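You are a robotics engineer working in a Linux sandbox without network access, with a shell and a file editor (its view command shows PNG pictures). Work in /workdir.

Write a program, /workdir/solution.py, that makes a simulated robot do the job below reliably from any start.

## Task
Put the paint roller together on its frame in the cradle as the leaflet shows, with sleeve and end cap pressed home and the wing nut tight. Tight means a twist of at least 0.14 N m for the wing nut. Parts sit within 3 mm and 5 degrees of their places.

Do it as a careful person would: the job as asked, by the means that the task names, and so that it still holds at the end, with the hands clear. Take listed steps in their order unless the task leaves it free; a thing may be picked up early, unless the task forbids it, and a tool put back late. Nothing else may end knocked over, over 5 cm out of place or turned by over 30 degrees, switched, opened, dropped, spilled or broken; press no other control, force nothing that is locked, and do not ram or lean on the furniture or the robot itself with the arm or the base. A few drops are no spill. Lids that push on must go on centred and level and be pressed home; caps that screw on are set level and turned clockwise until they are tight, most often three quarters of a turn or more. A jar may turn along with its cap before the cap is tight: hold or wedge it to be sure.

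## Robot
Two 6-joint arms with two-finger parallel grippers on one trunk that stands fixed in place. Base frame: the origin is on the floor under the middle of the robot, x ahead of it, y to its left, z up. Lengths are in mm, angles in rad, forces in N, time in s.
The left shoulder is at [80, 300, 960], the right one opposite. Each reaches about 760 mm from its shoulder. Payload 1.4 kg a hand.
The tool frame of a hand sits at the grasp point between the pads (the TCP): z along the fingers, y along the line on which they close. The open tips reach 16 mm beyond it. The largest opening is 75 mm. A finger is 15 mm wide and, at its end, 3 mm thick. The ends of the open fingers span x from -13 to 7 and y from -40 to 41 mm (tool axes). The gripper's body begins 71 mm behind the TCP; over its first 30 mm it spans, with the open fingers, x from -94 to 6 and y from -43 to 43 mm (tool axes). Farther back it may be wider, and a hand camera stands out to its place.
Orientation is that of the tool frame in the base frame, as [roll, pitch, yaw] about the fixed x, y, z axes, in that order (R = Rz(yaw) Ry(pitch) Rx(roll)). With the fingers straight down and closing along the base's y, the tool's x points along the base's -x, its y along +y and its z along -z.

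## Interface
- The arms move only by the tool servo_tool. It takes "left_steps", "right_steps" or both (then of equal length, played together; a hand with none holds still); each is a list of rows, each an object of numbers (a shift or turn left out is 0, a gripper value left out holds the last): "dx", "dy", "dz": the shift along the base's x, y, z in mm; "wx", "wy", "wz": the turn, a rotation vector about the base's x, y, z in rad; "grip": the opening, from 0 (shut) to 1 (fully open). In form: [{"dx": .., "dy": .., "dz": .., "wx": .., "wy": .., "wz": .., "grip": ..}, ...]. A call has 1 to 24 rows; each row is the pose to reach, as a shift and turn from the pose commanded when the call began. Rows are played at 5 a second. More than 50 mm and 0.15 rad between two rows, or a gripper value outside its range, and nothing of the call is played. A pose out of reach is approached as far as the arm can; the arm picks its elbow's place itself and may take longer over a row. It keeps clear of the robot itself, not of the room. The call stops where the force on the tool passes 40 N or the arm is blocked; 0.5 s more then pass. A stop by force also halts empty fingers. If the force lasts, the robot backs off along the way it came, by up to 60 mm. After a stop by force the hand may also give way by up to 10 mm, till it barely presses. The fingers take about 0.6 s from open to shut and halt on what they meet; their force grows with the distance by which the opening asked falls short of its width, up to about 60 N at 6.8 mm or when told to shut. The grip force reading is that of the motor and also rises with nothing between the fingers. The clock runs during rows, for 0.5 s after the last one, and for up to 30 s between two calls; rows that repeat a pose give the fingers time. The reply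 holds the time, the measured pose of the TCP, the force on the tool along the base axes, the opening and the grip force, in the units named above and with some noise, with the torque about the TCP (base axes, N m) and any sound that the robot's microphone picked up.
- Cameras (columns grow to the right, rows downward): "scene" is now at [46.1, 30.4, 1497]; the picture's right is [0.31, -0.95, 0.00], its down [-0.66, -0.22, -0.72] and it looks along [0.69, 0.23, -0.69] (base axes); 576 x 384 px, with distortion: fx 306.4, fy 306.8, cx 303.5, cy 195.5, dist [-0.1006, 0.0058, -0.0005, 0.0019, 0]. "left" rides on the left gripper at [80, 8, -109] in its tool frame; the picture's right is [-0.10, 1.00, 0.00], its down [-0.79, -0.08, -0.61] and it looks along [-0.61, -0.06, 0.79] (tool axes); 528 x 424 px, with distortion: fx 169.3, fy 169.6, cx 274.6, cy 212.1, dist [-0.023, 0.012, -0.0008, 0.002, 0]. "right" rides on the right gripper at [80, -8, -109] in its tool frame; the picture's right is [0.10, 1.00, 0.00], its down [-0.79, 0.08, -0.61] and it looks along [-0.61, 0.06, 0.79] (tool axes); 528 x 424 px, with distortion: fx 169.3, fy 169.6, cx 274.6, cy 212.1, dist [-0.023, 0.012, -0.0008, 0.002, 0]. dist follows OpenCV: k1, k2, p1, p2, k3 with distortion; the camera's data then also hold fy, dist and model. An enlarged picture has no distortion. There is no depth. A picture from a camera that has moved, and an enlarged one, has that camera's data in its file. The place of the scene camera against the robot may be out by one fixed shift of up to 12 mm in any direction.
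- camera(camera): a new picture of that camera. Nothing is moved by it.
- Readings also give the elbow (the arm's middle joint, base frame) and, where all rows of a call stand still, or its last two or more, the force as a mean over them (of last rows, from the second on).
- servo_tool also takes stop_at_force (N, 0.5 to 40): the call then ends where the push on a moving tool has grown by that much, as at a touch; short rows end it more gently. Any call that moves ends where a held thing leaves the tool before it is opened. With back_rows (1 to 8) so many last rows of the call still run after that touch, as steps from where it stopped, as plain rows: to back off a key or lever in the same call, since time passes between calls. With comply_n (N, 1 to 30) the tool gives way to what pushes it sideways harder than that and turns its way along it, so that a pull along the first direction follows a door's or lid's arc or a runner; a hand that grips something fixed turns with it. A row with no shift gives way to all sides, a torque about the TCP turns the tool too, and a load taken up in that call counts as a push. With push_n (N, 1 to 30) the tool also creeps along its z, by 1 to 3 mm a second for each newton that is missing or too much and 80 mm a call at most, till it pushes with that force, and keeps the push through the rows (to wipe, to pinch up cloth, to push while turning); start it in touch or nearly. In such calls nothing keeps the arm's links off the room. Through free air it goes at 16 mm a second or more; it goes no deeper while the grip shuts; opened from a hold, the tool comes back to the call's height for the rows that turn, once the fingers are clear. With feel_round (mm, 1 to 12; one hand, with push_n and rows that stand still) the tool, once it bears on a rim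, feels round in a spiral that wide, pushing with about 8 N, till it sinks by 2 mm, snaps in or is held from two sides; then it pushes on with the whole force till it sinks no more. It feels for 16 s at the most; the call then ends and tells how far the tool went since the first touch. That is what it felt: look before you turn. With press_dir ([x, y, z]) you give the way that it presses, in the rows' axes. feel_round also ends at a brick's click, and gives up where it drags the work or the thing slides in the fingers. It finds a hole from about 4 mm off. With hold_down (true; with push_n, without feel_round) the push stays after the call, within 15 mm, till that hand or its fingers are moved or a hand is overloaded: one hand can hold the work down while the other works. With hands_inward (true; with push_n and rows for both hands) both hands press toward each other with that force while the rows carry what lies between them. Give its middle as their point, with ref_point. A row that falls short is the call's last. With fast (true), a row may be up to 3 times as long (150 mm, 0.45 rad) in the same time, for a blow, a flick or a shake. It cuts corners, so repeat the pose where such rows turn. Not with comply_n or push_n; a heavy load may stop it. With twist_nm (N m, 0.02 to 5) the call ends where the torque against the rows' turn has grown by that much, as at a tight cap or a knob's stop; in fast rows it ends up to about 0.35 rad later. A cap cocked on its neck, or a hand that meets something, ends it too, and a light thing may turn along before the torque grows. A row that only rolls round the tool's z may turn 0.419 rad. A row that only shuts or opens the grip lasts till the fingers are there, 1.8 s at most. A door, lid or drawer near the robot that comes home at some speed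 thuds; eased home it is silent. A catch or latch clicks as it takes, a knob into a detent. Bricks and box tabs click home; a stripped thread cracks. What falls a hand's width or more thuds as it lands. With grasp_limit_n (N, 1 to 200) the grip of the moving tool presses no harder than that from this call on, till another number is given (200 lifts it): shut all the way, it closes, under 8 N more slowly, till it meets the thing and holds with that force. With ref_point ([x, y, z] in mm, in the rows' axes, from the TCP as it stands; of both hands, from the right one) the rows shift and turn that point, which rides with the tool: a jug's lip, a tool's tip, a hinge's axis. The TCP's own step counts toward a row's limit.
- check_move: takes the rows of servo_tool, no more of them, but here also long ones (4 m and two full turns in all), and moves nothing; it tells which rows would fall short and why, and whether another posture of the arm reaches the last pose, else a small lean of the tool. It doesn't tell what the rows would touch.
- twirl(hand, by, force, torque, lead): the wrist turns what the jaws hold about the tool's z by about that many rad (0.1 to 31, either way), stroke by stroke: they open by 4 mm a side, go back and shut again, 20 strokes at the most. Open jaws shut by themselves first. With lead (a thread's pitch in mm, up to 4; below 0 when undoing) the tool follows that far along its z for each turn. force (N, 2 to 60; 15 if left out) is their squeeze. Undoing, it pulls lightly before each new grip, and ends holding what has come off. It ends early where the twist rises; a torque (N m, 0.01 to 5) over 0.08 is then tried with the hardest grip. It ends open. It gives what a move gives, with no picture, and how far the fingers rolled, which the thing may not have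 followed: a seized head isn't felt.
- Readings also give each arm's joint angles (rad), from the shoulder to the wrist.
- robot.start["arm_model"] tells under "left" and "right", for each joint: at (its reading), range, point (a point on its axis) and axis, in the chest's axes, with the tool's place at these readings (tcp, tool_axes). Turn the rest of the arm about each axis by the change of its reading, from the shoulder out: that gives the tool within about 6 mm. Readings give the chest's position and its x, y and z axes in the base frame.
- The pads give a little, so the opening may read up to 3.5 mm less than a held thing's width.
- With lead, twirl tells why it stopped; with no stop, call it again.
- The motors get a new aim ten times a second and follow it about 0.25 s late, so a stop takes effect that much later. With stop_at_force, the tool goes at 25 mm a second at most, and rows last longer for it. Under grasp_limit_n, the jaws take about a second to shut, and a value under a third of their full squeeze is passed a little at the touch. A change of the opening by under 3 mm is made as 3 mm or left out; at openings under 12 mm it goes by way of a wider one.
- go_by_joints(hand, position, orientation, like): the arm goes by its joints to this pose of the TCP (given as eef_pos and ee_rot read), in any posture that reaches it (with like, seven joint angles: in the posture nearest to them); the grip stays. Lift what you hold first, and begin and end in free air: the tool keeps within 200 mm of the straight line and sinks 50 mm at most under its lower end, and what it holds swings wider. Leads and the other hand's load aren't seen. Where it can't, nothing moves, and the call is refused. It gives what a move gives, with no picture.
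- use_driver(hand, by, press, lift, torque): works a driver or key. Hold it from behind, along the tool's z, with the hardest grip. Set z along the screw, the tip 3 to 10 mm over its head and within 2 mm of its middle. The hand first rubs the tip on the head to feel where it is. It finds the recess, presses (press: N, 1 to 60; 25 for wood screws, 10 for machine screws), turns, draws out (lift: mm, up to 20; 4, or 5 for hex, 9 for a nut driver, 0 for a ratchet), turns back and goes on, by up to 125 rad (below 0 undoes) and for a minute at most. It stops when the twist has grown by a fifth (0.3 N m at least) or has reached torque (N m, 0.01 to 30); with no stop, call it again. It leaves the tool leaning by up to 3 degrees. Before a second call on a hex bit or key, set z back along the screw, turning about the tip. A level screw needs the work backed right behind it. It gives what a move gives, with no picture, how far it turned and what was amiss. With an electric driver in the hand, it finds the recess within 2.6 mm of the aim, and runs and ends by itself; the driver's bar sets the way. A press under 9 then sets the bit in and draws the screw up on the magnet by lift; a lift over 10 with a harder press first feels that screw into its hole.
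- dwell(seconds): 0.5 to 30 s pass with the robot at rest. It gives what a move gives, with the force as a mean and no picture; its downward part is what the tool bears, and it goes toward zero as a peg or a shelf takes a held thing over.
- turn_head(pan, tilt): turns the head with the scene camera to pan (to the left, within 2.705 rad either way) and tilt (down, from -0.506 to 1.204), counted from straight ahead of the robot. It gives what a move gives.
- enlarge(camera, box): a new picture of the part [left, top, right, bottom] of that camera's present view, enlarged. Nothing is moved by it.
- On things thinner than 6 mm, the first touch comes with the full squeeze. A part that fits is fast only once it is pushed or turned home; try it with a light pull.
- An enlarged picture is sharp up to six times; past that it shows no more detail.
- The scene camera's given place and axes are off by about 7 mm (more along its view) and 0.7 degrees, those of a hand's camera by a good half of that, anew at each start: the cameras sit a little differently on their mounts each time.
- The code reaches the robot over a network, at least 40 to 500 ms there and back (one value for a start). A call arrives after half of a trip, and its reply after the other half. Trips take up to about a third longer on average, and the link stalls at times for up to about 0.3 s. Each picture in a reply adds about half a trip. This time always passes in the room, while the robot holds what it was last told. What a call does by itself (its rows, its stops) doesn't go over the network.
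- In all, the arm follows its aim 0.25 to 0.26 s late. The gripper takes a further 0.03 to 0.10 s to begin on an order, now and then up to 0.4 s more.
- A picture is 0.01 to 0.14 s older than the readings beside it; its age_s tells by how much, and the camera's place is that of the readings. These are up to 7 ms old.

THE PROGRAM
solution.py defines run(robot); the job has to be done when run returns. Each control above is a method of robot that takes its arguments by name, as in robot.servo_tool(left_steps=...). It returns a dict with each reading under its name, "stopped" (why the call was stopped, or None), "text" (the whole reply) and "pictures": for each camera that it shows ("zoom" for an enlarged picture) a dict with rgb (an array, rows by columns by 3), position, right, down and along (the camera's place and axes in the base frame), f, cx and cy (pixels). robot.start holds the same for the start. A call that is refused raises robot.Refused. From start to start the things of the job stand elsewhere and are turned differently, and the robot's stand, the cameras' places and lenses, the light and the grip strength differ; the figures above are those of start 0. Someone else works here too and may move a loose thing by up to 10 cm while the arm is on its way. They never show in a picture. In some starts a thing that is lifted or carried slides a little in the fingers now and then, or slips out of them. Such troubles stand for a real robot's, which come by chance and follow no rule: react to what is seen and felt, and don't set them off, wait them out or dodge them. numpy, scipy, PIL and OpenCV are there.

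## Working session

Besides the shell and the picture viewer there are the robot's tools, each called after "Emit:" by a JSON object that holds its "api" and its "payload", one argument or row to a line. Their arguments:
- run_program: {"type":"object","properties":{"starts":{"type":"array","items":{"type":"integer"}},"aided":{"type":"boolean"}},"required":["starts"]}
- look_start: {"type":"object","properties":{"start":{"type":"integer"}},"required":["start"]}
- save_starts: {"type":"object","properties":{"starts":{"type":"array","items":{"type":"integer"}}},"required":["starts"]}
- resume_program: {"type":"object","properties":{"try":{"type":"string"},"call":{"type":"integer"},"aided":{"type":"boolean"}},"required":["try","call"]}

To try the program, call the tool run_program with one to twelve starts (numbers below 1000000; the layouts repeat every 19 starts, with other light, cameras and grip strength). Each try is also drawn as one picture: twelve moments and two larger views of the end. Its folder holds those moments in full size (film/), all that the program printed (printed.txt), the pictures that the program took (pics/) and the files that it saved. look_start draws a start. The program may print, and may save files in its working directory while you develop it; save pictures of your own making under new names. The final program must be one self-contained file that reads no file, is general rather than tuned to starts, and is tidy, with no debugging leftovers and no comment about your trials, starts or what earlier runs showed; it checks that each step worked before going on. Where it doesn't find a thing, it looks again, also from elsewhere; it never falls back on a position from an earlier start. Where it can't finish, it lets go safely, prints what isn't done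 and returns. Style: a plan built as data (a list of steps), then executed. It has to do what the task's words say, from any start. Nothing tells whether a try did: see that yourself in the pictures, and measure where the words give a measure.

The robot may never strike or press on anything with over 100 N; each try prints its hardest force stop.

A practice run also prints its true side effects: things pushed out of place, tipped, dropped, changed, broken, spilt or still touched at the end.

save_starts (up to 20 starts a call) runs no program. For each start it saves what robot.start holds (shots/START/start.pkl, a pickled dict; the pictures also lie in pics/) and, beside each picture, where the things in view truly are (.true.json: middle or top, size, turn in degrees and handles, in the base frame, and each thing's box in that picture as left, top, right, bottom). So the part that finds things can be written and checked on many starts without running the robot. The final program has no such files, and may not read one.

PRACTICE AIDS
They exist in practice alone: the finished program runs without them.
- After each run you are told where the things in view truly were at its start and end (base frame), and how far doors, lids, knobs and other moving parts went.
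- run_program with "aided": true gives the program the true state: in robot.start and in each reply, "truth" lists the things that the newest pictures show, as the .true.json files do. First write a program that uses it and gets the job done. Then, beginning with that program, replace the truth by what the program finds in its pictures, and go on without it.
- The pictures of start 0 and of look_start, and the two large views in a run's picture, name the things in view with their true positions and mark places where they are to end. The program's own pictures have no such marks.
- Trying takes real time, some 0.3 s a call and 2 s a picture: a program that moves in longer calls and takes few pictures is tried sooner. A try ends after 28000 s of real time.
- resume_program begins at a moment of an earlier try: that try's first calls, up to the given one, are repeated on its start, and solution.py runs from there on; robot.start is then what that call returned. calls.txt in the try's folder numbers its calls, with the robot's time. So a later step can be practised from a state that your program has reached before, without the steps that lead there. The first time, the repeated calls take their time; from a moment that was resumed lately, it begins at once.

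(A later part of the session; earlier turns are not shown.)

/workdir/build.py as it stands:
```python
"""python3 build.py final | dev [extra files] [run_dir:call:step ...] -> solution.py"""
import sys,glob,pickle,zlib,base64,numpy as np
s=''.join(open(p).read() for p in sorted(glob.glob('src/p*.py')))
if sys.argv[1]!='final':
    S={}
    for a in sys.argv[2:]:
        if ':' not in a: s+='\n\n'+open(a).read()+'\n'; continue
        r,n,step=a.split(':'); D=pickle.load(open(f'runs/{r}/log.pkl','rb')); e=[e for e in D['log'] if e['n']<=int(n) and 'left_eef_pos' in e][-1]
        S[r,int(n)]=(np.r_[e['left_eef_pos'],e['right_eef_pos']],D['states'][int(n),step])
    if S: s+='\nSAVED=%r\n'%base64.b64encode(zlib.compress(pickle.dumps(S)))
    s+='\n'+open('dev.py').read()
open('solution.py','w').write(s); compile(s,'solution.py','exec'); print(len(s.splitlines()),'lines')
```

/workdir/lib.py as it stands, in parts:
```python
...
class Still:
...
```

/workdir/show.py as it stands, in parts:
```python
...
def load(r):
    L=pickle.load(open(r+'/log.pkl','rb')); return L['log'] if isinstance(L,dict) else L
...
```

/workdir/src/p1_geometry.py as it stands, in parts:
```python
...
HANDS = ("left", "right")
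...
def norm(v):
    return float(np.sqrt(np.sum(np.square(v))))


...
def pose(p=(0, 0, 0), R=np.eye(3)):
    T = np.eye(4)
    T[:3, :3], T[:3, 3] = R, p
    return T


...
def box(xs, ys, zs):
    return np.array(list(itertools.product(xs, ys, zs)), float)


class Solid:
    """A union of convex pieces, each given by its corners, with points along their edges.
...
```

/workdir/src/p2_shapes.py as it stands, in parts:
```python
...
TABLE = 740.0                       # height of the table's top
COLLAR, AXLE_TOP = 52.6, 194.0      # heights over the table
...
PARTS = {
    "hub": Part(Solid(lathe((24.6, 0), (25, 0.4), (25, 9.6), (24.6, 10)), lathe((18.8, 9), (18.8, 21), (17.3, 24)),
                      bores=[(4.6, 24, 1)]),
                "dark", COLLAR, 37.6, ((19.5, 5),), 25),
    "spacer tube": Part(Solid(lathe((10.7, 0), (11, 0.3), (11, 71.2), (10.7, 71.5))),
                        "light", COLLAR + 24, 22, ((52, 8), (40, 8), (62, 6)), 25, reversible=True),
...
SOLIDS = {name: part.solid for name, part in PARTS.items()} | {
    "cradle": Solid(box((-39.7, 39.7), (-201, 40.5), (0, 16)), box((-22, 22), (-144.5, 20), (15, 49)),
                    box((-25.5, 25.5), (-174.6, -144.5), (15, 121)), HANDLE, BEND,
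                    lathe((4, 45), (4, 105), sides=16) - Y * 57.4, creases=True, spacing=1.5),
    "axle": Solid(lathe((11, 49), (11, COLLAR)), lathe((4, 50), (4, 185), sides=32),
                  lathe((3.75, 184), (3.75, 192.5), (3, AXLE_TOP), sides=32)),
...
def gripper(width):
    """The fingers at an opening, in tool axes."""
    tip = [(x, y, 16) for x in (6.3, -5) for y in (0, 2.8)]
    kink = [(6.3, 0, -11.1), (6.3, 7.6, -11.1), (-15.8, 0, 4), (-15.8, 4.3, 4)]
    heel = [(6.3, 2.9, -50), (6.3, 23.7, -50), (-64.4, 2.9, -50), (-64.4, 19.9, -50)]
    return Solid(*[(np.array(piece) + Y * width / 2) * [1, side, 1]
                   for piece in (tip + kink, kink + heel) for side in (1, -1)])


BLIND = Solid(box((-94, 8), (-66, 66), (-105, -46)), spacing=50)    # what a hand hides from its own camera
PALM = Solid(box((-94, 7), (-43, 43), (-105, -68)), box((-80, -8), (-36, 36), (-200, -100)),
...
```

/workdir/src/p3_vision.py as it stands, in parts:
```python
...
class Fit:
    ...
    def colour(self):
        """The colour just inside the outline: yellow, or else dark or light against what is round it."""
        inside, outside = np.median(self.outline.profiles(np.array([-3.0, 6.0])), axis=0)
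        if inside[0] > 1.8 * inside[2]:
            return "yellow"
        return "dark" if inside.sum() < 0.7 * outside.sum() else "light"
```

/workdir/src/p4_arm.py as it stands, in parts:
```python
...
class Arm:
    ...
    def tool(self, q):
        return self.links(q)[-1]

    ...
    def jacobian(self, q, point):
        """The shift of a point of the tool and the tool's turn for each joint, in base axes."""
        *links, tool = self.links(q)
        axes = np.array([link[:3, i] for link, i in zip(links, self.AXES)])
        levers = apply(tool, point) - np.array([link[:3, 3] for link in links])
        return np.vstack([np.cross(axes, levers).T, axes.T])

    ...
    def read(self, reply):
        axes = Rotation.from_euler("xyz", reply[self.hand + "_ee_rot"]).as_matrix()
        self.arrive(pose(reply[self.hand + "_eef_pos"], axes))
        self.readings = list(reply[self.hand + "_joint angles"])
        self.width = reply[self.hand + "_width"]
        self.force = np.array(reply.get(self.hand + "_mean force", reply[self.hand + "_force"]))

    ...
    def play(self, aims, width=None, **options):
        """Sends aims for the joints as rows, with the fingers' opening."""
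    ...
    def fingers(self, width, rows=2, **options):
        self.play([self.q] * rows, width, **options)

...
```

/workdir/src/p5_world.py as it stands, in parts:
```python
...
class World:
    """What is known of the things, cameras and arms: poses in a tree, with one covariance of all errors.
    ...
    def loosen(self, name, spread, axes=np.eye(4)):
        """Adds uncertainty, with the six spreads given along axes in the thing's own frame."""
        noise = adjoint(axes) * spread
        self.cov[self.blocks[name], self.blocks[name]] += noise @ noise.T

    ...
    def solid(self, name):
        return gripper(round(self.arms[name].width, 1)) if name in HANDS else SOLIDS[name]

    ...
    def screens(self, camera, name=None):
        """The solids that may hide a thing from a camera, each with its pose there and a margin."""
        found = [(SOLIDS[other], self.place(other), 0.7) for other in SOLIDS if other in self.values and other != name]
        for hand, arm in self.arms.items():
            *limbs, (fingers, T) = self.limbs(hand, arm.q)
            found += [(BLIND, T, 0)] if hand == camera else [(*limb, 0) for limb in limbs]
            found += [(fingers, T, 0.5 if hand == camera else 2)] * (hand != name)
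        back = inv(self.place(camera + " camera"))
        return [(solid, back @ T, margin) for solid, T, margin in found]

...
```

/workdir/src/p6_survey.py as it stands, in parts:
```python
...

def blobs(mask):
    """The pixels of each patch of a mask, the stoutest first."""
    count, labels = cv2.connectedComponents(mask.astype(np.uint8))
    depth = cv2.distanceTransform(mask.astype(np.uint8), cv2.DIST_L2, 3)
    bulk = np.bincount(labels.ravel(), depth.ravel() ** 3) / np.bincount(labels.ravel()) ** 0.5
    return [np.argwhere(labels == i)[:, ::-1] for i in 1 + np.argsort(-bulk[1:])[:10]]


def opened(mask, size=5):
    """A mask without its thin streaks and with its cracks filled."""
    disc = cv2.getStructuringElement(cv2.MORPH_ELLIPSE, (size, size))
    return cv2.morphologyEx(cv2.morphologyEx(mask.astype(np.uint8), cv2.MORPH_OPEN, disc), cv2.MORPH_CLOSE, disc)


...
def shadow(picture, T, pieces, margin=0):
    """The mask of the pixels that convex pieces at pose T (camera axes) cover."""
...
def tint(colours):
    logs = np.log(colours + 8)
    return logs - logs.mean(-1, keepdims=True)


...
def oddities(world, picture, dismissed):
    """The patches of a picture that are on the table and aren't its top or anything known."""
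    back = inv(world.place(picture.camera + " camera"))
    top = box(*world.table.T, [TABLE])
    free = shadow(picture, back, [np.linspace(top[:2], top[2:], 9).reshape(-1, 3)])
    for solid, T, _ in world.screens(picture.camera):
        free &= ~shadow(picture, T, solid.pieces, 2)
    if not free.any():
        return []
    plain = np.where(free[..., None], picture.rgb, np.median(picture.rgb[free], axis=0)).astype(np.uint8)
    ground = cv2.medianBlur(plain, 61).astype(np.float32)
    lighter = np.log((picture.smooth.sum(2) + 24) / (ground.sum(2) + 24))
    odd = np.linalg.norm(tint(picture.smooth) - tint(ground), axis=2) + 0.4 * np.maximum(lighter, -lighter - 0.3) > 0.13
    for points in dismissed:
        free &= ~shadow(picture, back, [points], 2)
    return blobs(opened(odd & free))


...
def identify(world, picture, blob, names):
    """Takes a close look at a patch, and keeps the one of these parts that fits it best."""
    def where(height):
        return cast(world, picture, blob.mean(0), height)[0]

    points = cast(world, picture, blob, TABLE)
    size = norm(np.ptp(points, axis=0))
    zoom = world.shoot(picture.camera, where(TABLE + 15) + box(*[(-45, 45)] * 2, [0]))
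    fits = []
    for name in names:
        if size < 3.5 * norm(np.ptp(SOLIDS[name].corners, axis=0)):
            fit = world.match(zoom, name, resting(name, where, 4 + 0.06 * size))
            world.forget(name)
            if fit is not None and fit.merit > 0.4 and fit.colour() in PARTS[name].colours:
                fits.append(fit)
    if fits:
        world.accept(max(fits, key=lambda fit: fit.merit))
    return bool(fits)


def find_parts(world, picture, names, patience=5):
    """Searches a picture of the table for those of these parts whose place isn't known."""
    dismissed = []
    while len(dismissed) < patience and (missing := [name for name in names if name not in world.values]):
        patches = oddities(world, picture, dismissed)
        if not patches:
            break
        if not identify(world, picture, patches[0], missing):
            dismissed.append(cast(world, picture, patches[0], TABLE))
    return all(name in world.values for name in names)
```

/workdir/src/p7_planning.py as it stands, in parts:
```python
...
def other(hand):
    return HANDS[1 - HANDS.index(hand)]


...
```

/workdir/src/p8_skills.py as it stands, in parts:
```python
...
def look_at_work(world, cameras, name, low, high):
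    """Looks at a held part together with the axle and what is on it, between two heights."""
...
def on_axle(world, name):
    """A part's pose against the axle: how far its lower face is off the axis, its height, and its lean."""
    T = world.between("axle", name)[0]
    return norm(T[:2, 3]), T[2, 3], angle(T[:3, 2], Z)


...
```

View /workdir/v/m1.png

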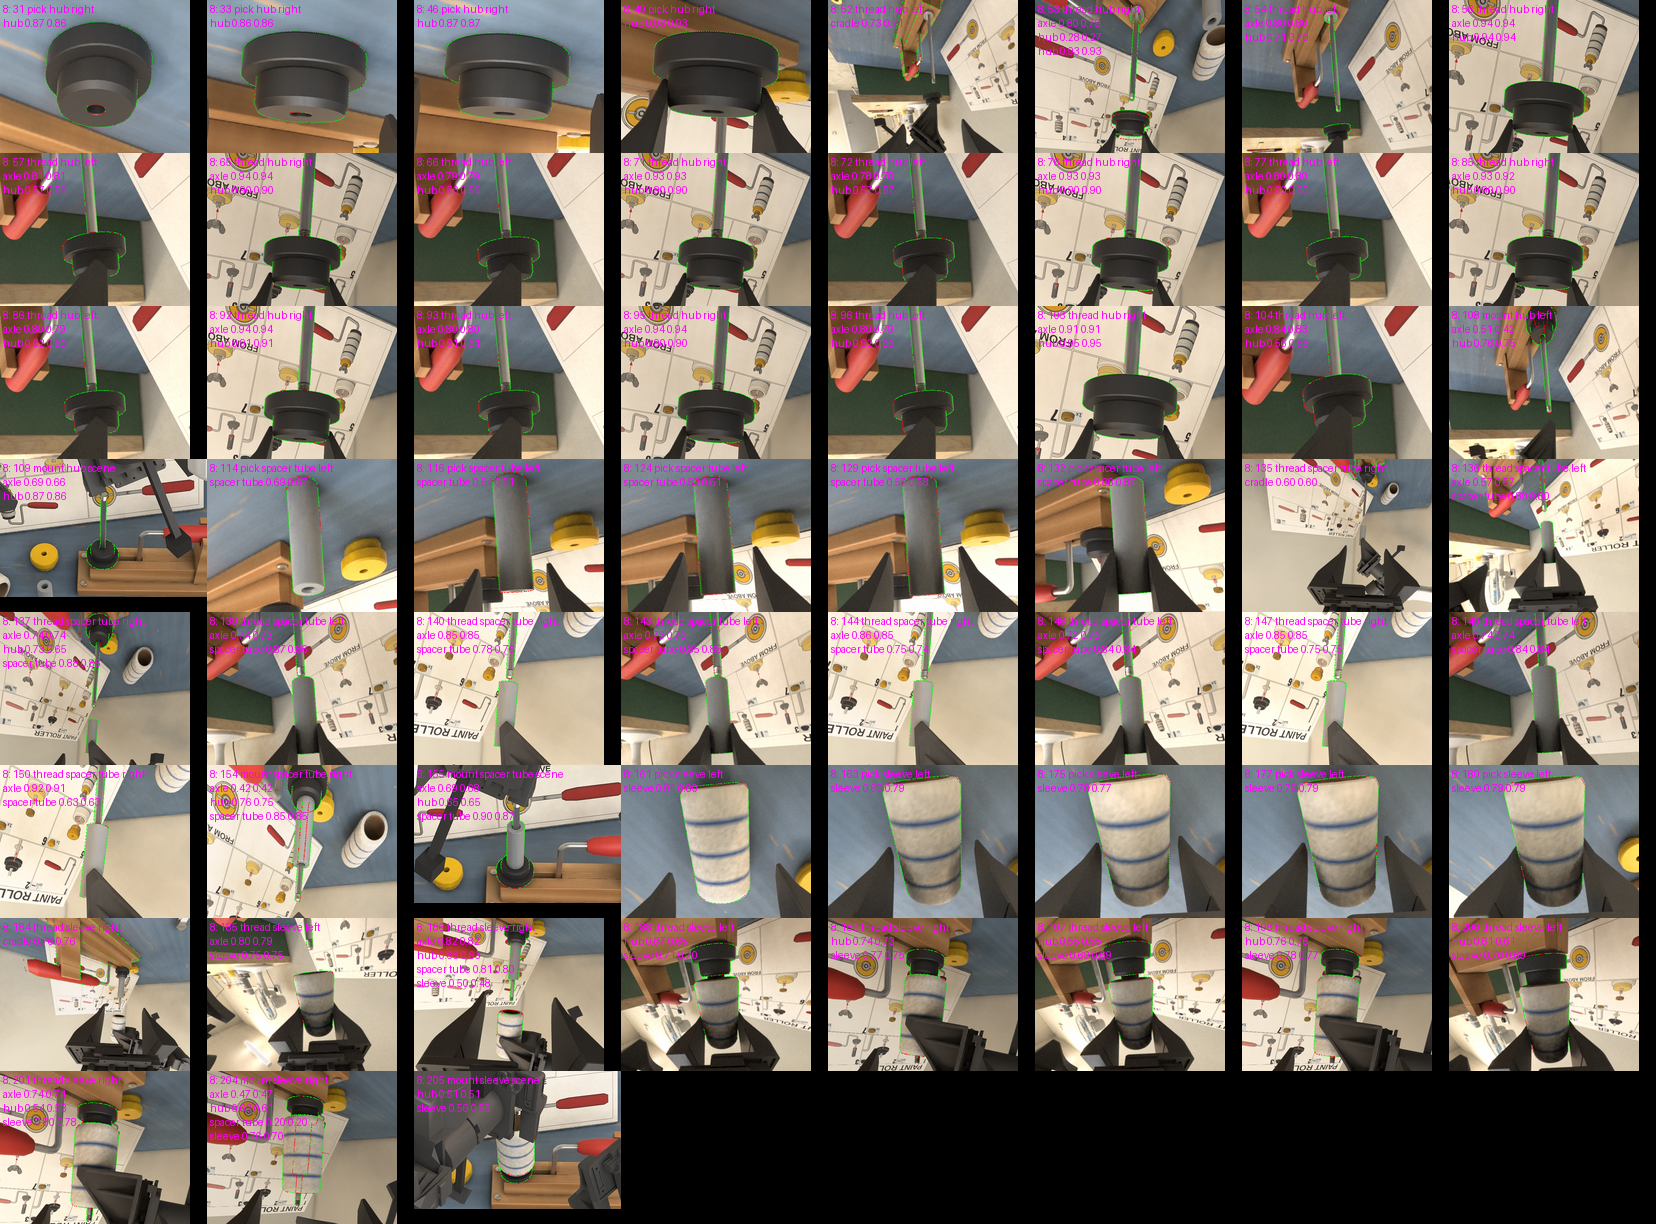

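View /workdir/v/m2.png

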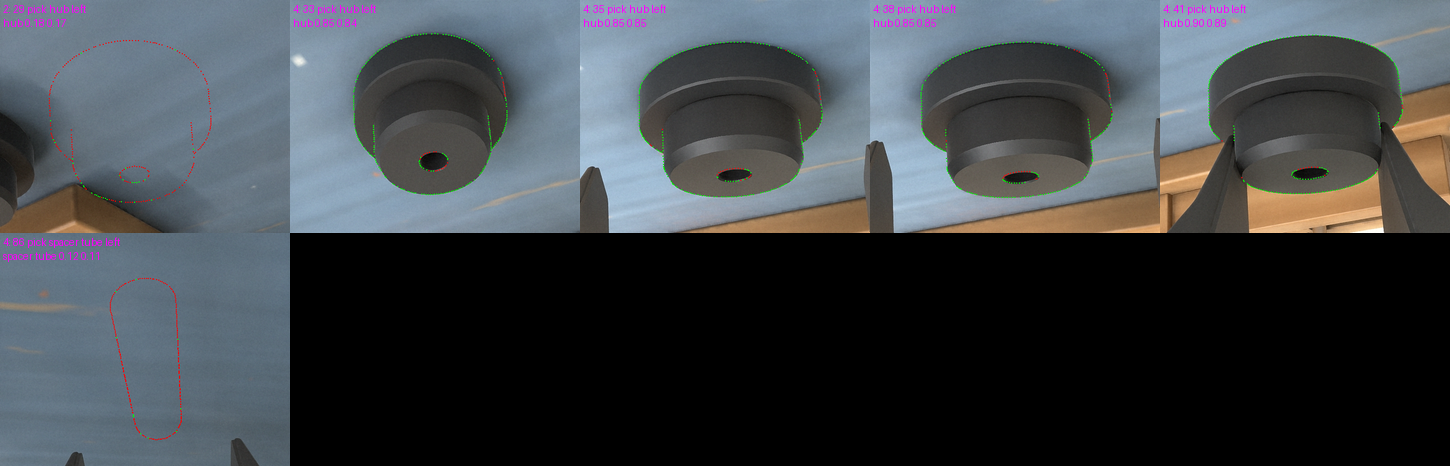

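```bash
cd /workdir && python3 - <<'E'
from show import *
for e in load('runs/012_start4'):
    if e['tag'].startswith('survey') and e['pictures']: print(e['n'],[(f['name'],round(f['support'],2),round(f['merit'],2)) for f in e['fits']])
E
python3 show.py 'runs/012_start4' 'survey.*' v/m2.png 5 0.55; grep -A12 "thread (hub" runs/012_start4/notes.txt
```

```text
21 []
22 [('hub', 0.43, np.float64(0.39)), ('spacer tube', 0.53, np.float64(0.5)), ('sleeve', 0.88, np.float64(0.87)), ('end cap', 0.51, np.float64(0.47)), ('wing nut', 0.31, np.float64(0.3))]
23 [('hub', 0.41, np.float64(0.41)), ('spacer tube', 0.24, np.float64(0.23)), ('end cap', 0.85, np.float64(0.85)), ('bush', 0.39, np.float64(0.38)), ('wing nut', 0.23, np.float64(0.22))]
24 [('hub', 0.86, np.float64(0.86)), ('spacer tube', 0.26, np.float64(0.25)), ('bush', 0.49, np.float64(0.47)), ('wing nut', 0.28, np.float64(0.28))]
25 [('spacer tube', 0.61, np.float64(0.6)), ('bush', 0.39, np.float64(0.38)), ('wing nut', 0.28, np.float64(0.27))]
26 [('bush', 0.47, np.float64(0.44)), ('wing nut', 0.28, np.float64(0.28))]
27 [('bush', 0.9, np.float64(0.9)), ('wing nut', 0.28, np.float64(0.28))]
28 [('wing nut', 0.27, np.float64(0.26))]
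29 [('wing nut', 0.28, np.float64(0.28))]
30 [('wing nut', 0.22, np.float64(0.21))]
31 [('wing nut', 0.26, np.float64(0.25))]
77 [('spacer tube', 0.05, np.float64(0.05)), ('sleeve', 0.82, np.float64(0.82)), ('end cap', 0.76, np.float64(0.76)), ('bush', 0.84, np.float64(0.84))]
78 [('spacer tube', 0.22, np.float64(0.21))]
79 [('spacer tube', 0.59, np.float64(0.58)), ('wing nut', 0.28, np.float64(0.27))]
80 [('wing nut', 0.3, np.float64(0.29))]
81 [('wing nut', 0.33, np.float64(0.31))]
82 [('wing nut', 0.26, np.float64(0.26))]
83 [('wing nut', 0.23, np.float64(0.22))]
84 [('wing nut', 0.68, np.float64(0.68))]
[41 t83] > thread (hub,l/19.5/35)
[46 t92]    at [ -3.34  -2.23 225.05] lean [0.22 0.2 ] w 36.00
[49 t95]    at [ -1.28  -1.38 202.01] lean [0.3  0.02] w 36.00
[63 t113]    at [  0.72   2.14 197.4 ] lean [ 0.19 -0.8 ] w 36.00
[66 t115]    at [  0.1   -0.36 197.13] lean [ 0.39 -0.09] w 36.00
[69 t119]    at [ -0.57   0.01 181.35] lean [ 2.09 -0.67] w 36.00
[70 t126]     thread = (left,right)
[70 t126] > leave (hub)
[74 t130]     measure = -0.01
[74 t130] > mount (spacer tube)
[74 t130] > survey ()
[77 t140]   unseen spacer tube scene
[78 t140]   unseen spacer tube scene
```

View /workdir/v/m2.png

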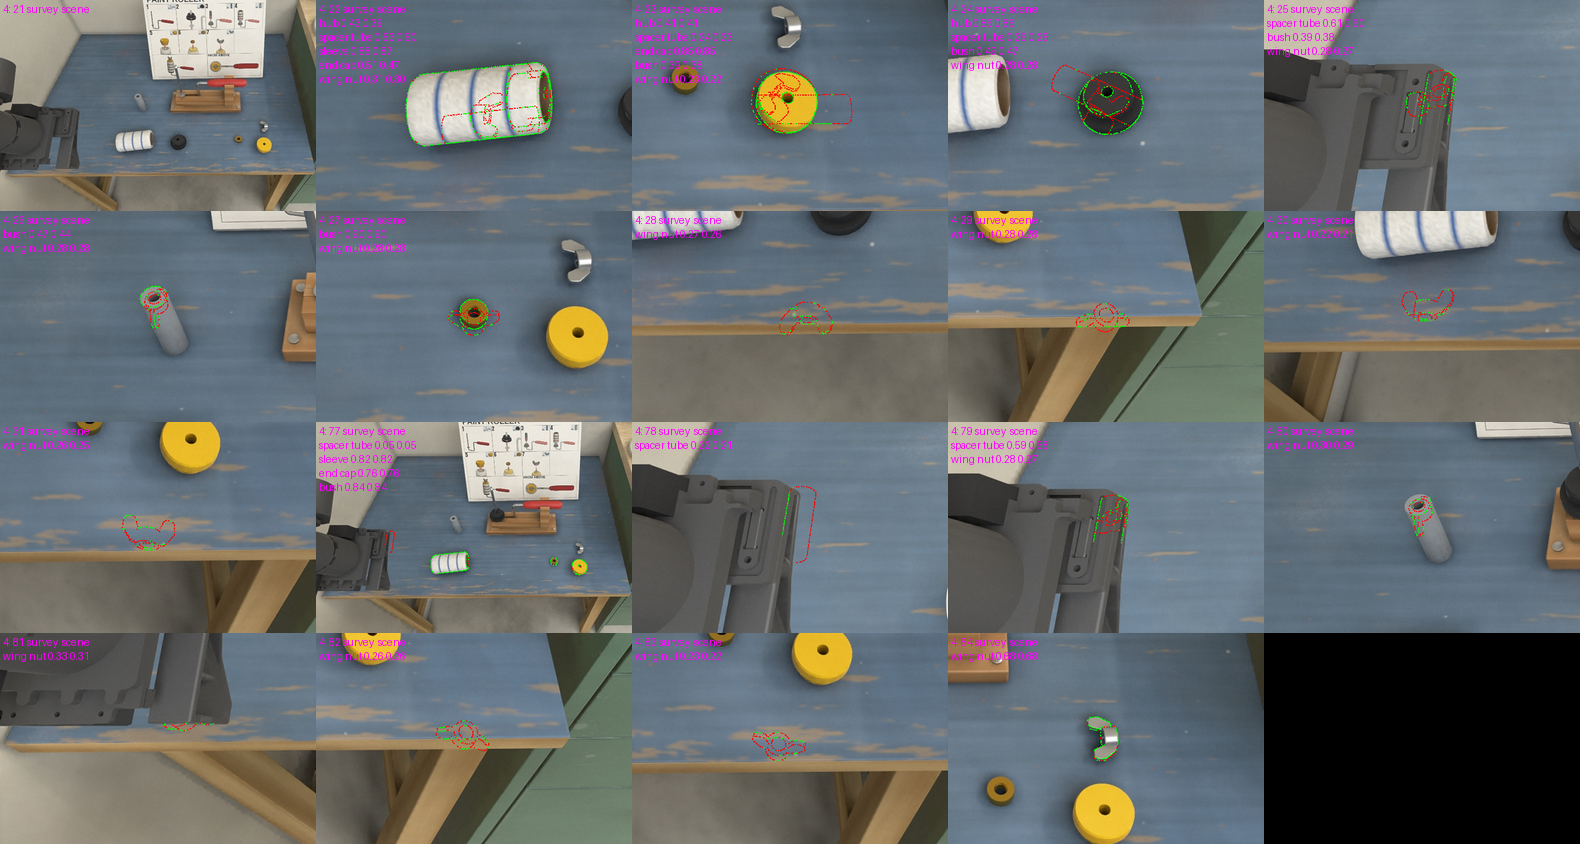

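```bash
cd /workdir && python3 - <<'E'
s=open('src/p5_world.py').read()
s=s.replace('''            found += [(BLIND, T, 0)] if hand == camera else [(*limb, 0) for limb in limbs]
''','''            found += [(BLIND, T, 0)] + [(*limb, 0) for limb in limbs if hand != camera]
''')
open('src/p5_world.py','w').write(s)
s=open('src/p2_shapes.py').read()
s=s.replace('''    return Solid(*[(np.array(piece) + Y * width / 2) * [1, side, 1]
                   for piece in (tip + kink, kink + heel) for side in (1, -1)])''','''    carriage = box((-80, 6.3), (-5, 25), (-75, -50.5))
    return Solid(*[(np.array(piece) + Y * width / 2) * [1, side, 1]
                   for piece in (tip + kink, kink + heel, carriage) for side in (1, -1)])''')
s=s.replace("# what a hand hides from its own camera","# the fingers' slide, at any opening")
open('src/p2_shapes.py','w').write(s)
s=open('src/p6_survey.py').read()
s=s.replace('''def blobs(mask):
    """The pixels of each patch of a mask, the stoutest first."""
    count, labels = cv2.connectedComponents(mask.astype(np.uint8))
    depth = cv2.distanceTransform(mask.astype(np.uint8), cv2.DIST_L2, 3)
''','''def blobs(mask, weights=1):
    """The pixels of each patch of a mask, the stoutest first."""
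    labels = cv2.connectedComponents(mask.astype(np.uint8))[1]
    depth = weights * cv2.distanceTransform(mask.astype(np.uint8), cv2.DIST_L2, 3)
''')
s=s.replace('''    top = box(*world.table.T, [TABLE])
''','''    top = box(*(world.table + [[8], [-8]]).T, [TABLE])
''')
s=s.replace('''    for solid, T, _ in world.screens(picture.camera):
        free &= ~shadow(picture, T, solid.pieces, 2)
''','''    for solid, T, _ in world.screens(picture.camera):
        free &= ~shadow(picture, T, solid.pieces, 2 if solid in SOLIDS.values() else 10)
''')
s=s.replace('''    odd = np.linalg.norm(tint(picture.smooth) - tint(ground), axis=2) + 0.4 * np.maximum(lighter, -lighter - 0.3) > 0.13
''','''    tinted = np.linalg.norm(tint(picture.smooth) - tint(ground), axis=2)
    odd = tinted + 0.4 * np.maximum(lighter, -lighter - 0.3) > 0.13
    chipped = (tinted > 0.24) & (tinted < 0.6) & (lighter > 0)      # where the top's paint is off
''')
s=s.replace("return blobs(opened(odd & free))","return blobs(opened(odd & free), 1 - 0.7 * chipped)")
s=s.replace("if fit is not None and fit.merit > 0.4 and fit.colour()","if fit is not None and fit.merit > 0.6 - 0.15 * PARTS[name].winged and fit.colour()")
s=s.replace("patience=5","patience=10")
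open('src/p6_survey.py','w').write(s)
E
cat > x3.py <<'E'
def resumed(w,name):
    hand=w.parents[name]; a=w.arms[hand]; q0=a.q.copy(); pt=w.values[name][:3,3]; J=a.jacobian(q0,pt)[:3]; cams=[hand,other(hand)]
    a.fingers(0,rows=4,grasp_limit_n=30); print('w',a.width,'F0',a.force)
    for f in (4,8,12,16,20,25,0):
        lead=J.T@(-Z*f)/a.STIFFNESS
        a.play([q0+lead]*4); r=REC.log[-1]
        tau=a.jacobian(a.q,0*Z).T@np.r_[a.force,1e3*np.array(r[hand+'_ft_torque'])]
        w.loosen(hand+' offset',np.array([.005,.02,.02,.04,.01,.01])); w.loosen('axle',[1,1,.2,.01,.01,0],pose(Z*20))
        try: look_at_work(w,cams,name,COLLAR-10,COLLAR+24)
        except Trouble as e: print(e)
        print(f,'F',a.force.round(1),'dq',((a.q-q0)*1e3).round(),'K',(-tau/(a.aim-a.q)/1e3)[1:4].round(),'at',np.round(on_axle(w,name),2),'off',(w.values[hand+' offset'][1:4]*1e3).round())
E
python3 build.py dev x3.py 012_start8:201:leave
```

```text
1546 lines
```

Emit:
{"api": "resume_program", "payload": {
  "try": "012_start8",
  "call": 201
}}

```text
start 8: the program ran to its end; ended at 275 s after 2 calls; force stops 0; side effects: pr sleeve is still touched; picture: runs/013_start8/film.png
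truly, at the start (base frame, mm): roller hub middle [463.0, -86.0, 752.0], turned -180.0 degrees; spacer tube middle [491.0, 81.0, 776.0], turned 86.0 degrees; brass bush middle [384.0, -93.0, 744.0], turned -90.0 degrees; roller sleeve middle [534.0, 196.0, 768.0], turned 146.0 degrees; roller end cap middle [586.0, 91.0, 753.0], turned 119.0 degrees; wing nut middle [393.0, -30.0, 749.0], turned -129.0 degrees; roller frame middle [560.0, -107.0, 846.0], turned -90.0 degrees; desk fan speed dial middle [687.0, -592.0, 957.0], turned to 0.0 degrees (shut 0.0, open 120.0)
truly, at the end (base frame, mm): roller hub middle [559.0, -4.0, 805.0], turned 176.0 degrees; spacer tube middle [559.0, -4.0, 853.0], turned 84.0 degrees; brass bush middle [384.0, -93.0, 744.0], turned -90.0 degrees; roller sleeve middle [556.0, -3.0, 862.0], turned 150.0 degrees; roller end cap middle [586.0, 91.0, 753.0], turned 119.0 degrees; wing nut middle [393.0, -30.0, 749.0], turned -129.0 degrees; roller frame middle [560.0, -107.0, 846.0], turned -90.0 degrees; paint roller leaflet middle [768.0, 36.0, 873.0], turned -80.0 degrees
truly, parts that move: desk fan speed dial turns from 0 (shut) to 120 (open) degrees: 0 at the start, 0 to 0 on the way, 0 at the end
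w 55.4 F0 [ 0.86 -0.65  0.08]
    a.play([q0+lead]*4); r=REC.log[-1]
    ~~~~~~^^^^^^^^^^^^^
  File "solution.py", line 564, in play
    raise Trouble(f"the {self.hand} arm was stopped: {reply['stopped']}")
<run_path>.Trouble: the left arm was stopped: stopped in row 5 (left hand): the arm was blocked; the commanded pose is now the measured one

calls 2 pics 0 clock 275.1 real 9
```

```bash
cd /workdir && python3 - <<'E'
from show import *
import numpy as np
for e in load('runs/013_start8'):
    print([ {k:round(v,3) for k,v in r.items()} for r in e['args']['left_steps']][:8]); print(e['text'][:1100])
E
```

```text
[{'dx': 4.322, 'dy': -1.924, 'dz': 20.456, 'wx': -0.021, 'wy': -0.036, 'wz': 0.0, 'grip': 0.0}, {'dx': 4.322, 'dy': -1.924, 'dz': 20.456, 'wx': -0.021, 'wy': -0.036, 'wz': 0.0, 'grip': 0.0}, {'dx': 4.322, 'dy': -1.924, 'dz': 20.456, 'wx': -0.021, 'wy': -0.036, 'wz': 0.0, 'grip': 0.0}, {'dx': 4.322, 'dy': -1.924, 'dz': 20.456, 'wx': -0.021, 'wy': -0.036, 'wz': 0.0, 'grip': 0.0}]
clock: 273.0
left_eef_pos: [567.0, -3.7, 856.4]
left_ee_rot: [-3.065, 1.41, 2.697]
left_force: [0.3, -0.8, -0.1]
left_mean force: [0.86, -0.65, 0.08]
left_ft_torque: [-0.01, -0.03, 0.01]
left_width: 55.4
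left_finger_force: 26.1
left_joint angles: [0.545, 0.812, 0.0, 1.936, -1.018, 1.59, 0.016]
left_elbow: [241.0, 190.0, 1142.0]
right_eef_pos: [445.4, -103.6, 916.0]
right_ee_rot: [-3.115, 1.1, -2.361]
right_force: [-1.0, -0.2, 1.0]
right_mean force: [-0.23, -0.2, 1.19]
right_ft_torque: [0.01, 0.07, -0.06]
right_width: 75.1
right_finger_force: 0.0
right_joint angles: [0.36, 0.106, 0.0, 2.37, -0.401, 1.223, -0.199]
right_elbow: [105.0, -283.3, 1221.9]
left joints allow a turn about the tool's z of: [2.094, -1.92]
chest position: [-0.0, -0.1, 959.9]
chest axes: [[1.0, 0.0, 0.0], [0.0, 1.0, 0.0], [0.0, 0.0, 1.0]]
head pan, tilt: [0.002, 0.92]
[{'dx': -11.744, 'dy': 7.114, 'dz': -35.636, 'wx': 0.048, 'wy': 0.078, 'wz': -0.0}, {'dx': -25.653, 'dy': 15.54, 'dz': -69.972, 'wx': 0.095, 'wy': 0.156, 'wz': -0.0}, {'dx': -25.653, 'dy': 15.54, 'dz': -69.972, 'wx': 0.095, 'wy': 0.156, 'wz': -0.0}, {'dx': -25.653, 'dy': 15.54, 'dz': -69.972, 'wx': 0.095, 'wy': 0.156, 'wz': -0.0}, {'dx': -25.653, 'dy': 15.54, 'dz': -69.972, 'wx': 0.095, 'wy': 0.156, 'wz': -0.0}]
clock: 275.1
left_eef_pos: [564.9, -2.4, 853.8]
left_ee_rot: [-3.049, 1.431, 2.712]
left_force: [-0.3, -0.5, 0.5]
left_mean force: [2.55, -1.28, 4.88]
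left_ft_torque: [0.04, 0.05, -0.01]
left_width: 55.4
left_finger_force: 25.7
left_joint angles: [0.545, 0.827, 0.0, 1.955, -1.073, 1.592, 0.016]
left_elbow: [242.9, 188.9, 1138.9]
right_eef_pos: [445.6, -104.1, 916.0]
right_ee_rot: [-3.117, 1.098, -2.363]
right_force: [-0.2, -0.2, 0.2]
right_mean force: [-0.06, -0.28, 0.96]
right_ft_torque: [0.04, -0.02, -0.02]
right_width: 75.1
right_finger_force: 0.1
right_joint angles: [0.358, 0.106, 0.0, 2.37, -0.401, 1.223, -0.199]
right_elbow: [105.0, -283.3, 1221.9]
left joints allow a turn about the tool's z of: [1.92, -1.92]
chest position: [-0.0, -0.1, 959.9]
chest axes: [[1.0, 0.0, 0.0], [0.0, 1.0, 0.0], [0.0, 0.0, 1.0]]
head pan, tilt: [0.002, 0.92]
stops so far: 1
stopped in row 5 (left hand): the arm was blocked; the commanded pose is now the measured one
```

```bash
cd /workdir && cat > x3.py <<'E'
def resumed(w,name):
    hand=w.parents[name]; a=w.arms[hand]; cams=[hand,other(hand)]
    a.fingers(0,rows=4,grasp_limit_n=30); q0=a.q.copy(); pt=w.values[name][:3,3]; J=a.jacobian(q0,pt)[:3]; T0=a.tool(q0)
    def rep(t,look=True):
        r=REC.log[-1]; tau=a.jacobian(a.q,0*Z).T@np.r_[a.force,1e3*np.array(r[hand+'_ft_torque'])]
        if look:
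            w.loosen(hand+' offset',np.array([.005,.02,.02,.04,.01,.01])); w.loosen('axle',[1,1,.2,.01,.01,0],pose(Z*20))
            try: look_at_work(w,cams,name,COLLAR-10,COLLAR+24)
            except Trouble as e: print(e)
        print(t,'F',a.force.round(1),'dp',(a.tool(a.q)-T0)[:3,3].round(),'dq',((a.q-q0)*1e3).round(),'tau',(-tau/1e3)[1:4].round(2),'lead',(a.aim-a.q)[1:4].round(3),'at',np.round(on_axle(w,name),2),r['stopped'] or '')
    K=np.array([80,80,80,20,10,10])*1e3
    for f in (3,5,7,9):
        try: a.play([q0+J.T@(-Z*f)/K]*8)
        except Trouble: pass
        rep(f'lead {f} {(a.tool(a.aim)-T0)[:3,3].round()}',False)
    a.play([q0]*3); rep('back')
    for f in (10,20,30):
        r=w.robot.servo_tool(**{hand+'_steps':[{}]*20},push_n=f,press_dir=[0,0,-1],hold_down=True); a.read(r); print(r['text'].split('head pan')[1][20:]); rep(f'push {f}')
E
python3 build.py dev x3.py 012_start8:201:leave
```

```text
1553 lines
```

Emit:
{"api": "resume_program", "payload": {
  "try": "012_start8",
  "call": 201
}}

```text
start 8: the program ran to its end; ended at 297 s after 17 calls; force stops 1, the hardest at 42 N; side effects: pr sleeve is still touched; picture: runs/014_start8/film.png
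truly, at the start (base frame, mm): roller hub middle [463.0, -86.0, 752.0], turned -180.0 degrees; spacer tube middle [491.0, 81.0, 776.0], turned 86.0 degrees; brass bush middle [384.0, -93.0, 744.0], turned -90.0 degrees; roller sleeve middle [534.0, 196.0, 768.0], turned 146.0 degrees; roller end cap middle [586.0, 91.0, 753.0], turned 119.0 degrees; wing nut middle [393.0, -30.0, 749.0], turned -129.0 degrees; roller frame middle [560.0, -107.0, 846.0], turned -90.0 degrees; desk fan speed dial middle [687.0, -592.0, 957.0], turned to 0.0 degrees (shut 0.0, open 120.0)
truly, at the end (base frame, mm): roller hub middle [561.0, -5.0, 805.0], turned 174.0 degrees; brass bush middle [384.0, -93.0, 744.0], turned -90.0 degrees; roller sleeve middle [567.0, -9.0, 857.0], turned 148.0 degrees; roller end cap middle [586.0, 91.0, 753.0], turned 119.0 degrees; wing nut middle [393.0, -30.0, 749.0], turned -129.0 degrees; roller frame middle [561.0, -107.0, 846.0], turned -90.0 degrees; paint roller leaflet middle [768.0, 36.0, 873.0], turned -80.0 degrees
truly, parts that move: desk fan speed dial turns from 0 (shut) to 120 (open) degrees: 0 at the start, 0 to 0 on the way, 0 at the end
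lead 3 [ -8.   5. -25.] F [ 3.1 -1.9  0.9] dp [-1.  0. -0.] dq [ 0. -0.  5. -6.  1.  1.] tau [1.03 1.52 0.65] lead [0.02 0.01 0.04] at [ 2.78 73.85  0.01] 
lead 5 [-15.   9. -42.] F [ 2.9 -1.7  2.1] dp [-1.  1. -1.] dq [  1.  -0.  10. -10.   2.   2.] tau [1.69 1.9  0.9 ] lead [0.04 0.01 0.07] at [ 3.88 73.04  0.01] 
lead 7 [-21.  13. -58.] F [ 2.7 -1.6  3.7] dp [-2.  2. -2.] dq [  2.   0.  12. -11.   3.   3.] tau [2.58 2.44 1.26] lead [0.05 0.02 0.09] at [ 4.8  72.13  0.01] 
lead 9 [-2.  2. -2.] F [ 2.2 -1.2  4.8] dp [-2.  2. -2.] dq [  2.   7.  15. -32.   0.   0.] tau [2.93 2.47 1.25] lead [0. 0. 0.] at [ 4.11 72.    0.02] stopped in row 8 (left hand): the arm was blocked; the commanded pose is now the measured one
back F [-0.5  0.6 -0.1] dp [-2.  1. -2.] dq [  0.   6.  14. -30.  -0.   1.] tau [-0.09 -0.2  -0.04] lead [-0.01 -0.01  0.03] at [ 0.38 72.22  0.06] 
]
stops so far: 1
push 10 F [-4.9  3.2  5.5] dp [ 9. -5. -9.] dq [  -0.  119.  -33. -203.   -3.    4.] tau [2.33 0.26 0.8 ] lead [-0.12  0.03  0.2 ] at [ 0.25 67.56  0.06] 
]
stops so far: 1
push 20 F [-17.5  10.5  16.1] dp [ 18. -10. -14.] dq [  -1.  271. -110. -432.   -4.   10.] tau [ 5.25 -1.02  1.71] lead [-0.27  0.11  0.43] at [ 0.55 69.37  0.14] 
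]
stops so far: 2, the hardest at 42 N
stopped in row 3 (left hand): the force on the tool passed its limit at 42 N (the readings are from after the stop); the commanded pose is now the measured one
push 30 F [-25.   14.6  22.9] dp [ 18. -10. -10.] dq [  -1.  267. -107. -444.   -7.    7.] tau [10.2   1.28  5.15] lead [-0.27  0.11  0.44] at [ 0.4  69.62  0.12] stopped in row 3 (left hand): the force on the tool passed its limit at 42 N (the readings are from after the stop); the commanded pose is now the measured one
calls 17 pics 8 clock 296.4 real 64
```

```bash
cd /workdir && cat > t14.py <<'E'
exec(open('lib.py').read())
np.set_printoptions(precision=3)
D=pickle.load(open('runs/012_start8/log.pkl','rb')); w=World(Still(D['start']))
def rows(L):
    for e in L:
        if e['name']!='servo_tool' or e['stopped'] or 'push_n' in e['args']: continue
        h='left' if 'left_steps' in e['args'] else 'right'; a=w.arms[h]; a.read(e)
        yield e['n'],h,e['aim'][h]-a.q,-a.jacobian(a.q,0*Z).T@np.r_[a.force,1e3*np.array(e[h+'_ft_torque'])]/1e3,a.q.copy(),h+'_mean force' in e
R=list(rows(D['log']))
for h in HANDS:
  A=np.array([r[2] for r in R if r[1]==h]); B=np.array([r[3] for r in R if r[1]==h])
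  for j in range(6):
    c=np.polyfit(A[:,j],B[:,j],1); print(h,j,c,'res',np.std(B[:,j]-np.polyval(c,A[:,j])).round(3),'lead sd',A[:,j].std().round(4))
for r in rows(load('runs/014_start8')): print(r[0],r[2],r[3])
for r in R[-12:]: print(r[0],r[1],r[2],r[3])
E
python3 t14.py
```

```text
left 0 [ 3.642 -0.026] res 0.25 lead sd 0.0037
left 1 [19.104 -0.023] res 0.446 lead sd 0.0132
left 2 [44.241  0.076] res 0.397 lead sd 0.0092
left 3 [-0.748  0.002] res 0.38 lead sd 0.0132
left 4 [0.078 0.008] res 0.087 lead sd 0.0079
left 5 [5.51  0.002] res 0.051 lead sd 0.008
right 0 [7.95  0.001] res 0.271 lead sd 0.003
right 1 [21.98   0.012] res 0.586 lead sd 0.0106
right 2 [50.626  0.089] res 0.459 lead sd 0.0084
right 3 [-5.85   0.037] res 0.416 lead sd 0.01
right 4 [1.812 0.007] res 0.095 lead sd 0.0058
right 5 [ 4.754 -0.003] res 0.035 lead sd 0.0044
202 [-0.001 -0.    -0.002  0.006  0.     0.001] [ 0.002  0.084  0.265  0.099 -0.003  0.007]
203 [-0.     0.022  0.009  0.04  -0.001 -0.001] [ 0.013  1.033  1.518  0.651 -0.01   0.008]
204 [-0.001  0.036  0.014  0.068 -0.002 -0.002] [-0.021  1.686  1.902  0.903  0.    -0.04 ]
205 [-0.002  0.05   0.021  0.091 -0.003 -0.002] [-0.026  2.578  2.437  1.26   0.022 -0.016]
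207 [-0.    -0.008 -0.015  0.035  0.001 -0.   ] [-0.111 -0.088 -0.204 -0.038  0.026 -0.06 ]
183 right [ 0.006  0.017  0.009 -0.018 -0.013 -0.011] [ 0.119  0.47   0.508  0.205 -0.053 -0.04 ]
187 left [-0.008  0.024  0.001 -0.032 -0.015  0.011] [ 0.223  0.685  0.533  0.236 -0.05   0.024]
190 left [-0.002 -0.    -0.     0.004 -0.001  0.002] [ 0.213  0.1    0.018  0.035 -0.051  0.013]
191 left [-0.002 -0.001 -0.    -0.    -0.006 -0.   ] [ 0.366 -0.185  0.043 -0.023 -0.106  0.043]
192 left [ 0.001 -0.     0.001 -0.005  0.001  0.   ] [ 0.061  0.384 -0.075  0.096 -0.007 -0.003]
193 left [ 0.     0.    -0.    -0.003 -0.001  0.   ] [-0.223 -0.357 -0.393 -0.143  0.083 -0.048]
194 left [ 0.001 -0.     0.     0.006 -0.    -0.001] [-0.233  0.082 -0.129  0.025  0.075 -0.023]
195 left [ 0.001 -0.008 -0.    -0.     0.001 -0.001] [-0.213 -0.325 -0.149 -0.09   0.058 -0.049]
196 left [ 0.001 -0.    -0.001  0.006  0.006 -0.   ] [-0.254 -0.021 -0.009  0.013  0.066 -0.032]
199 left [-0.002  0.031 -0.     0.012 -0.001  0.   ] [ 0.087  1.358  0.733  0.52  -0.014  0.005]
202 left [-0.001 -0.004 -0.001  0.004 -0.     0.001] [ 0.134 -0.149 -0.03  -0.036 -0.03   0.049]
203 left [ 0.001 -0.029 -0.018  0.021  0.005  0.001] [ 0.446 -1.378 -0.983 -0.506 -0.113  0.035]
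```

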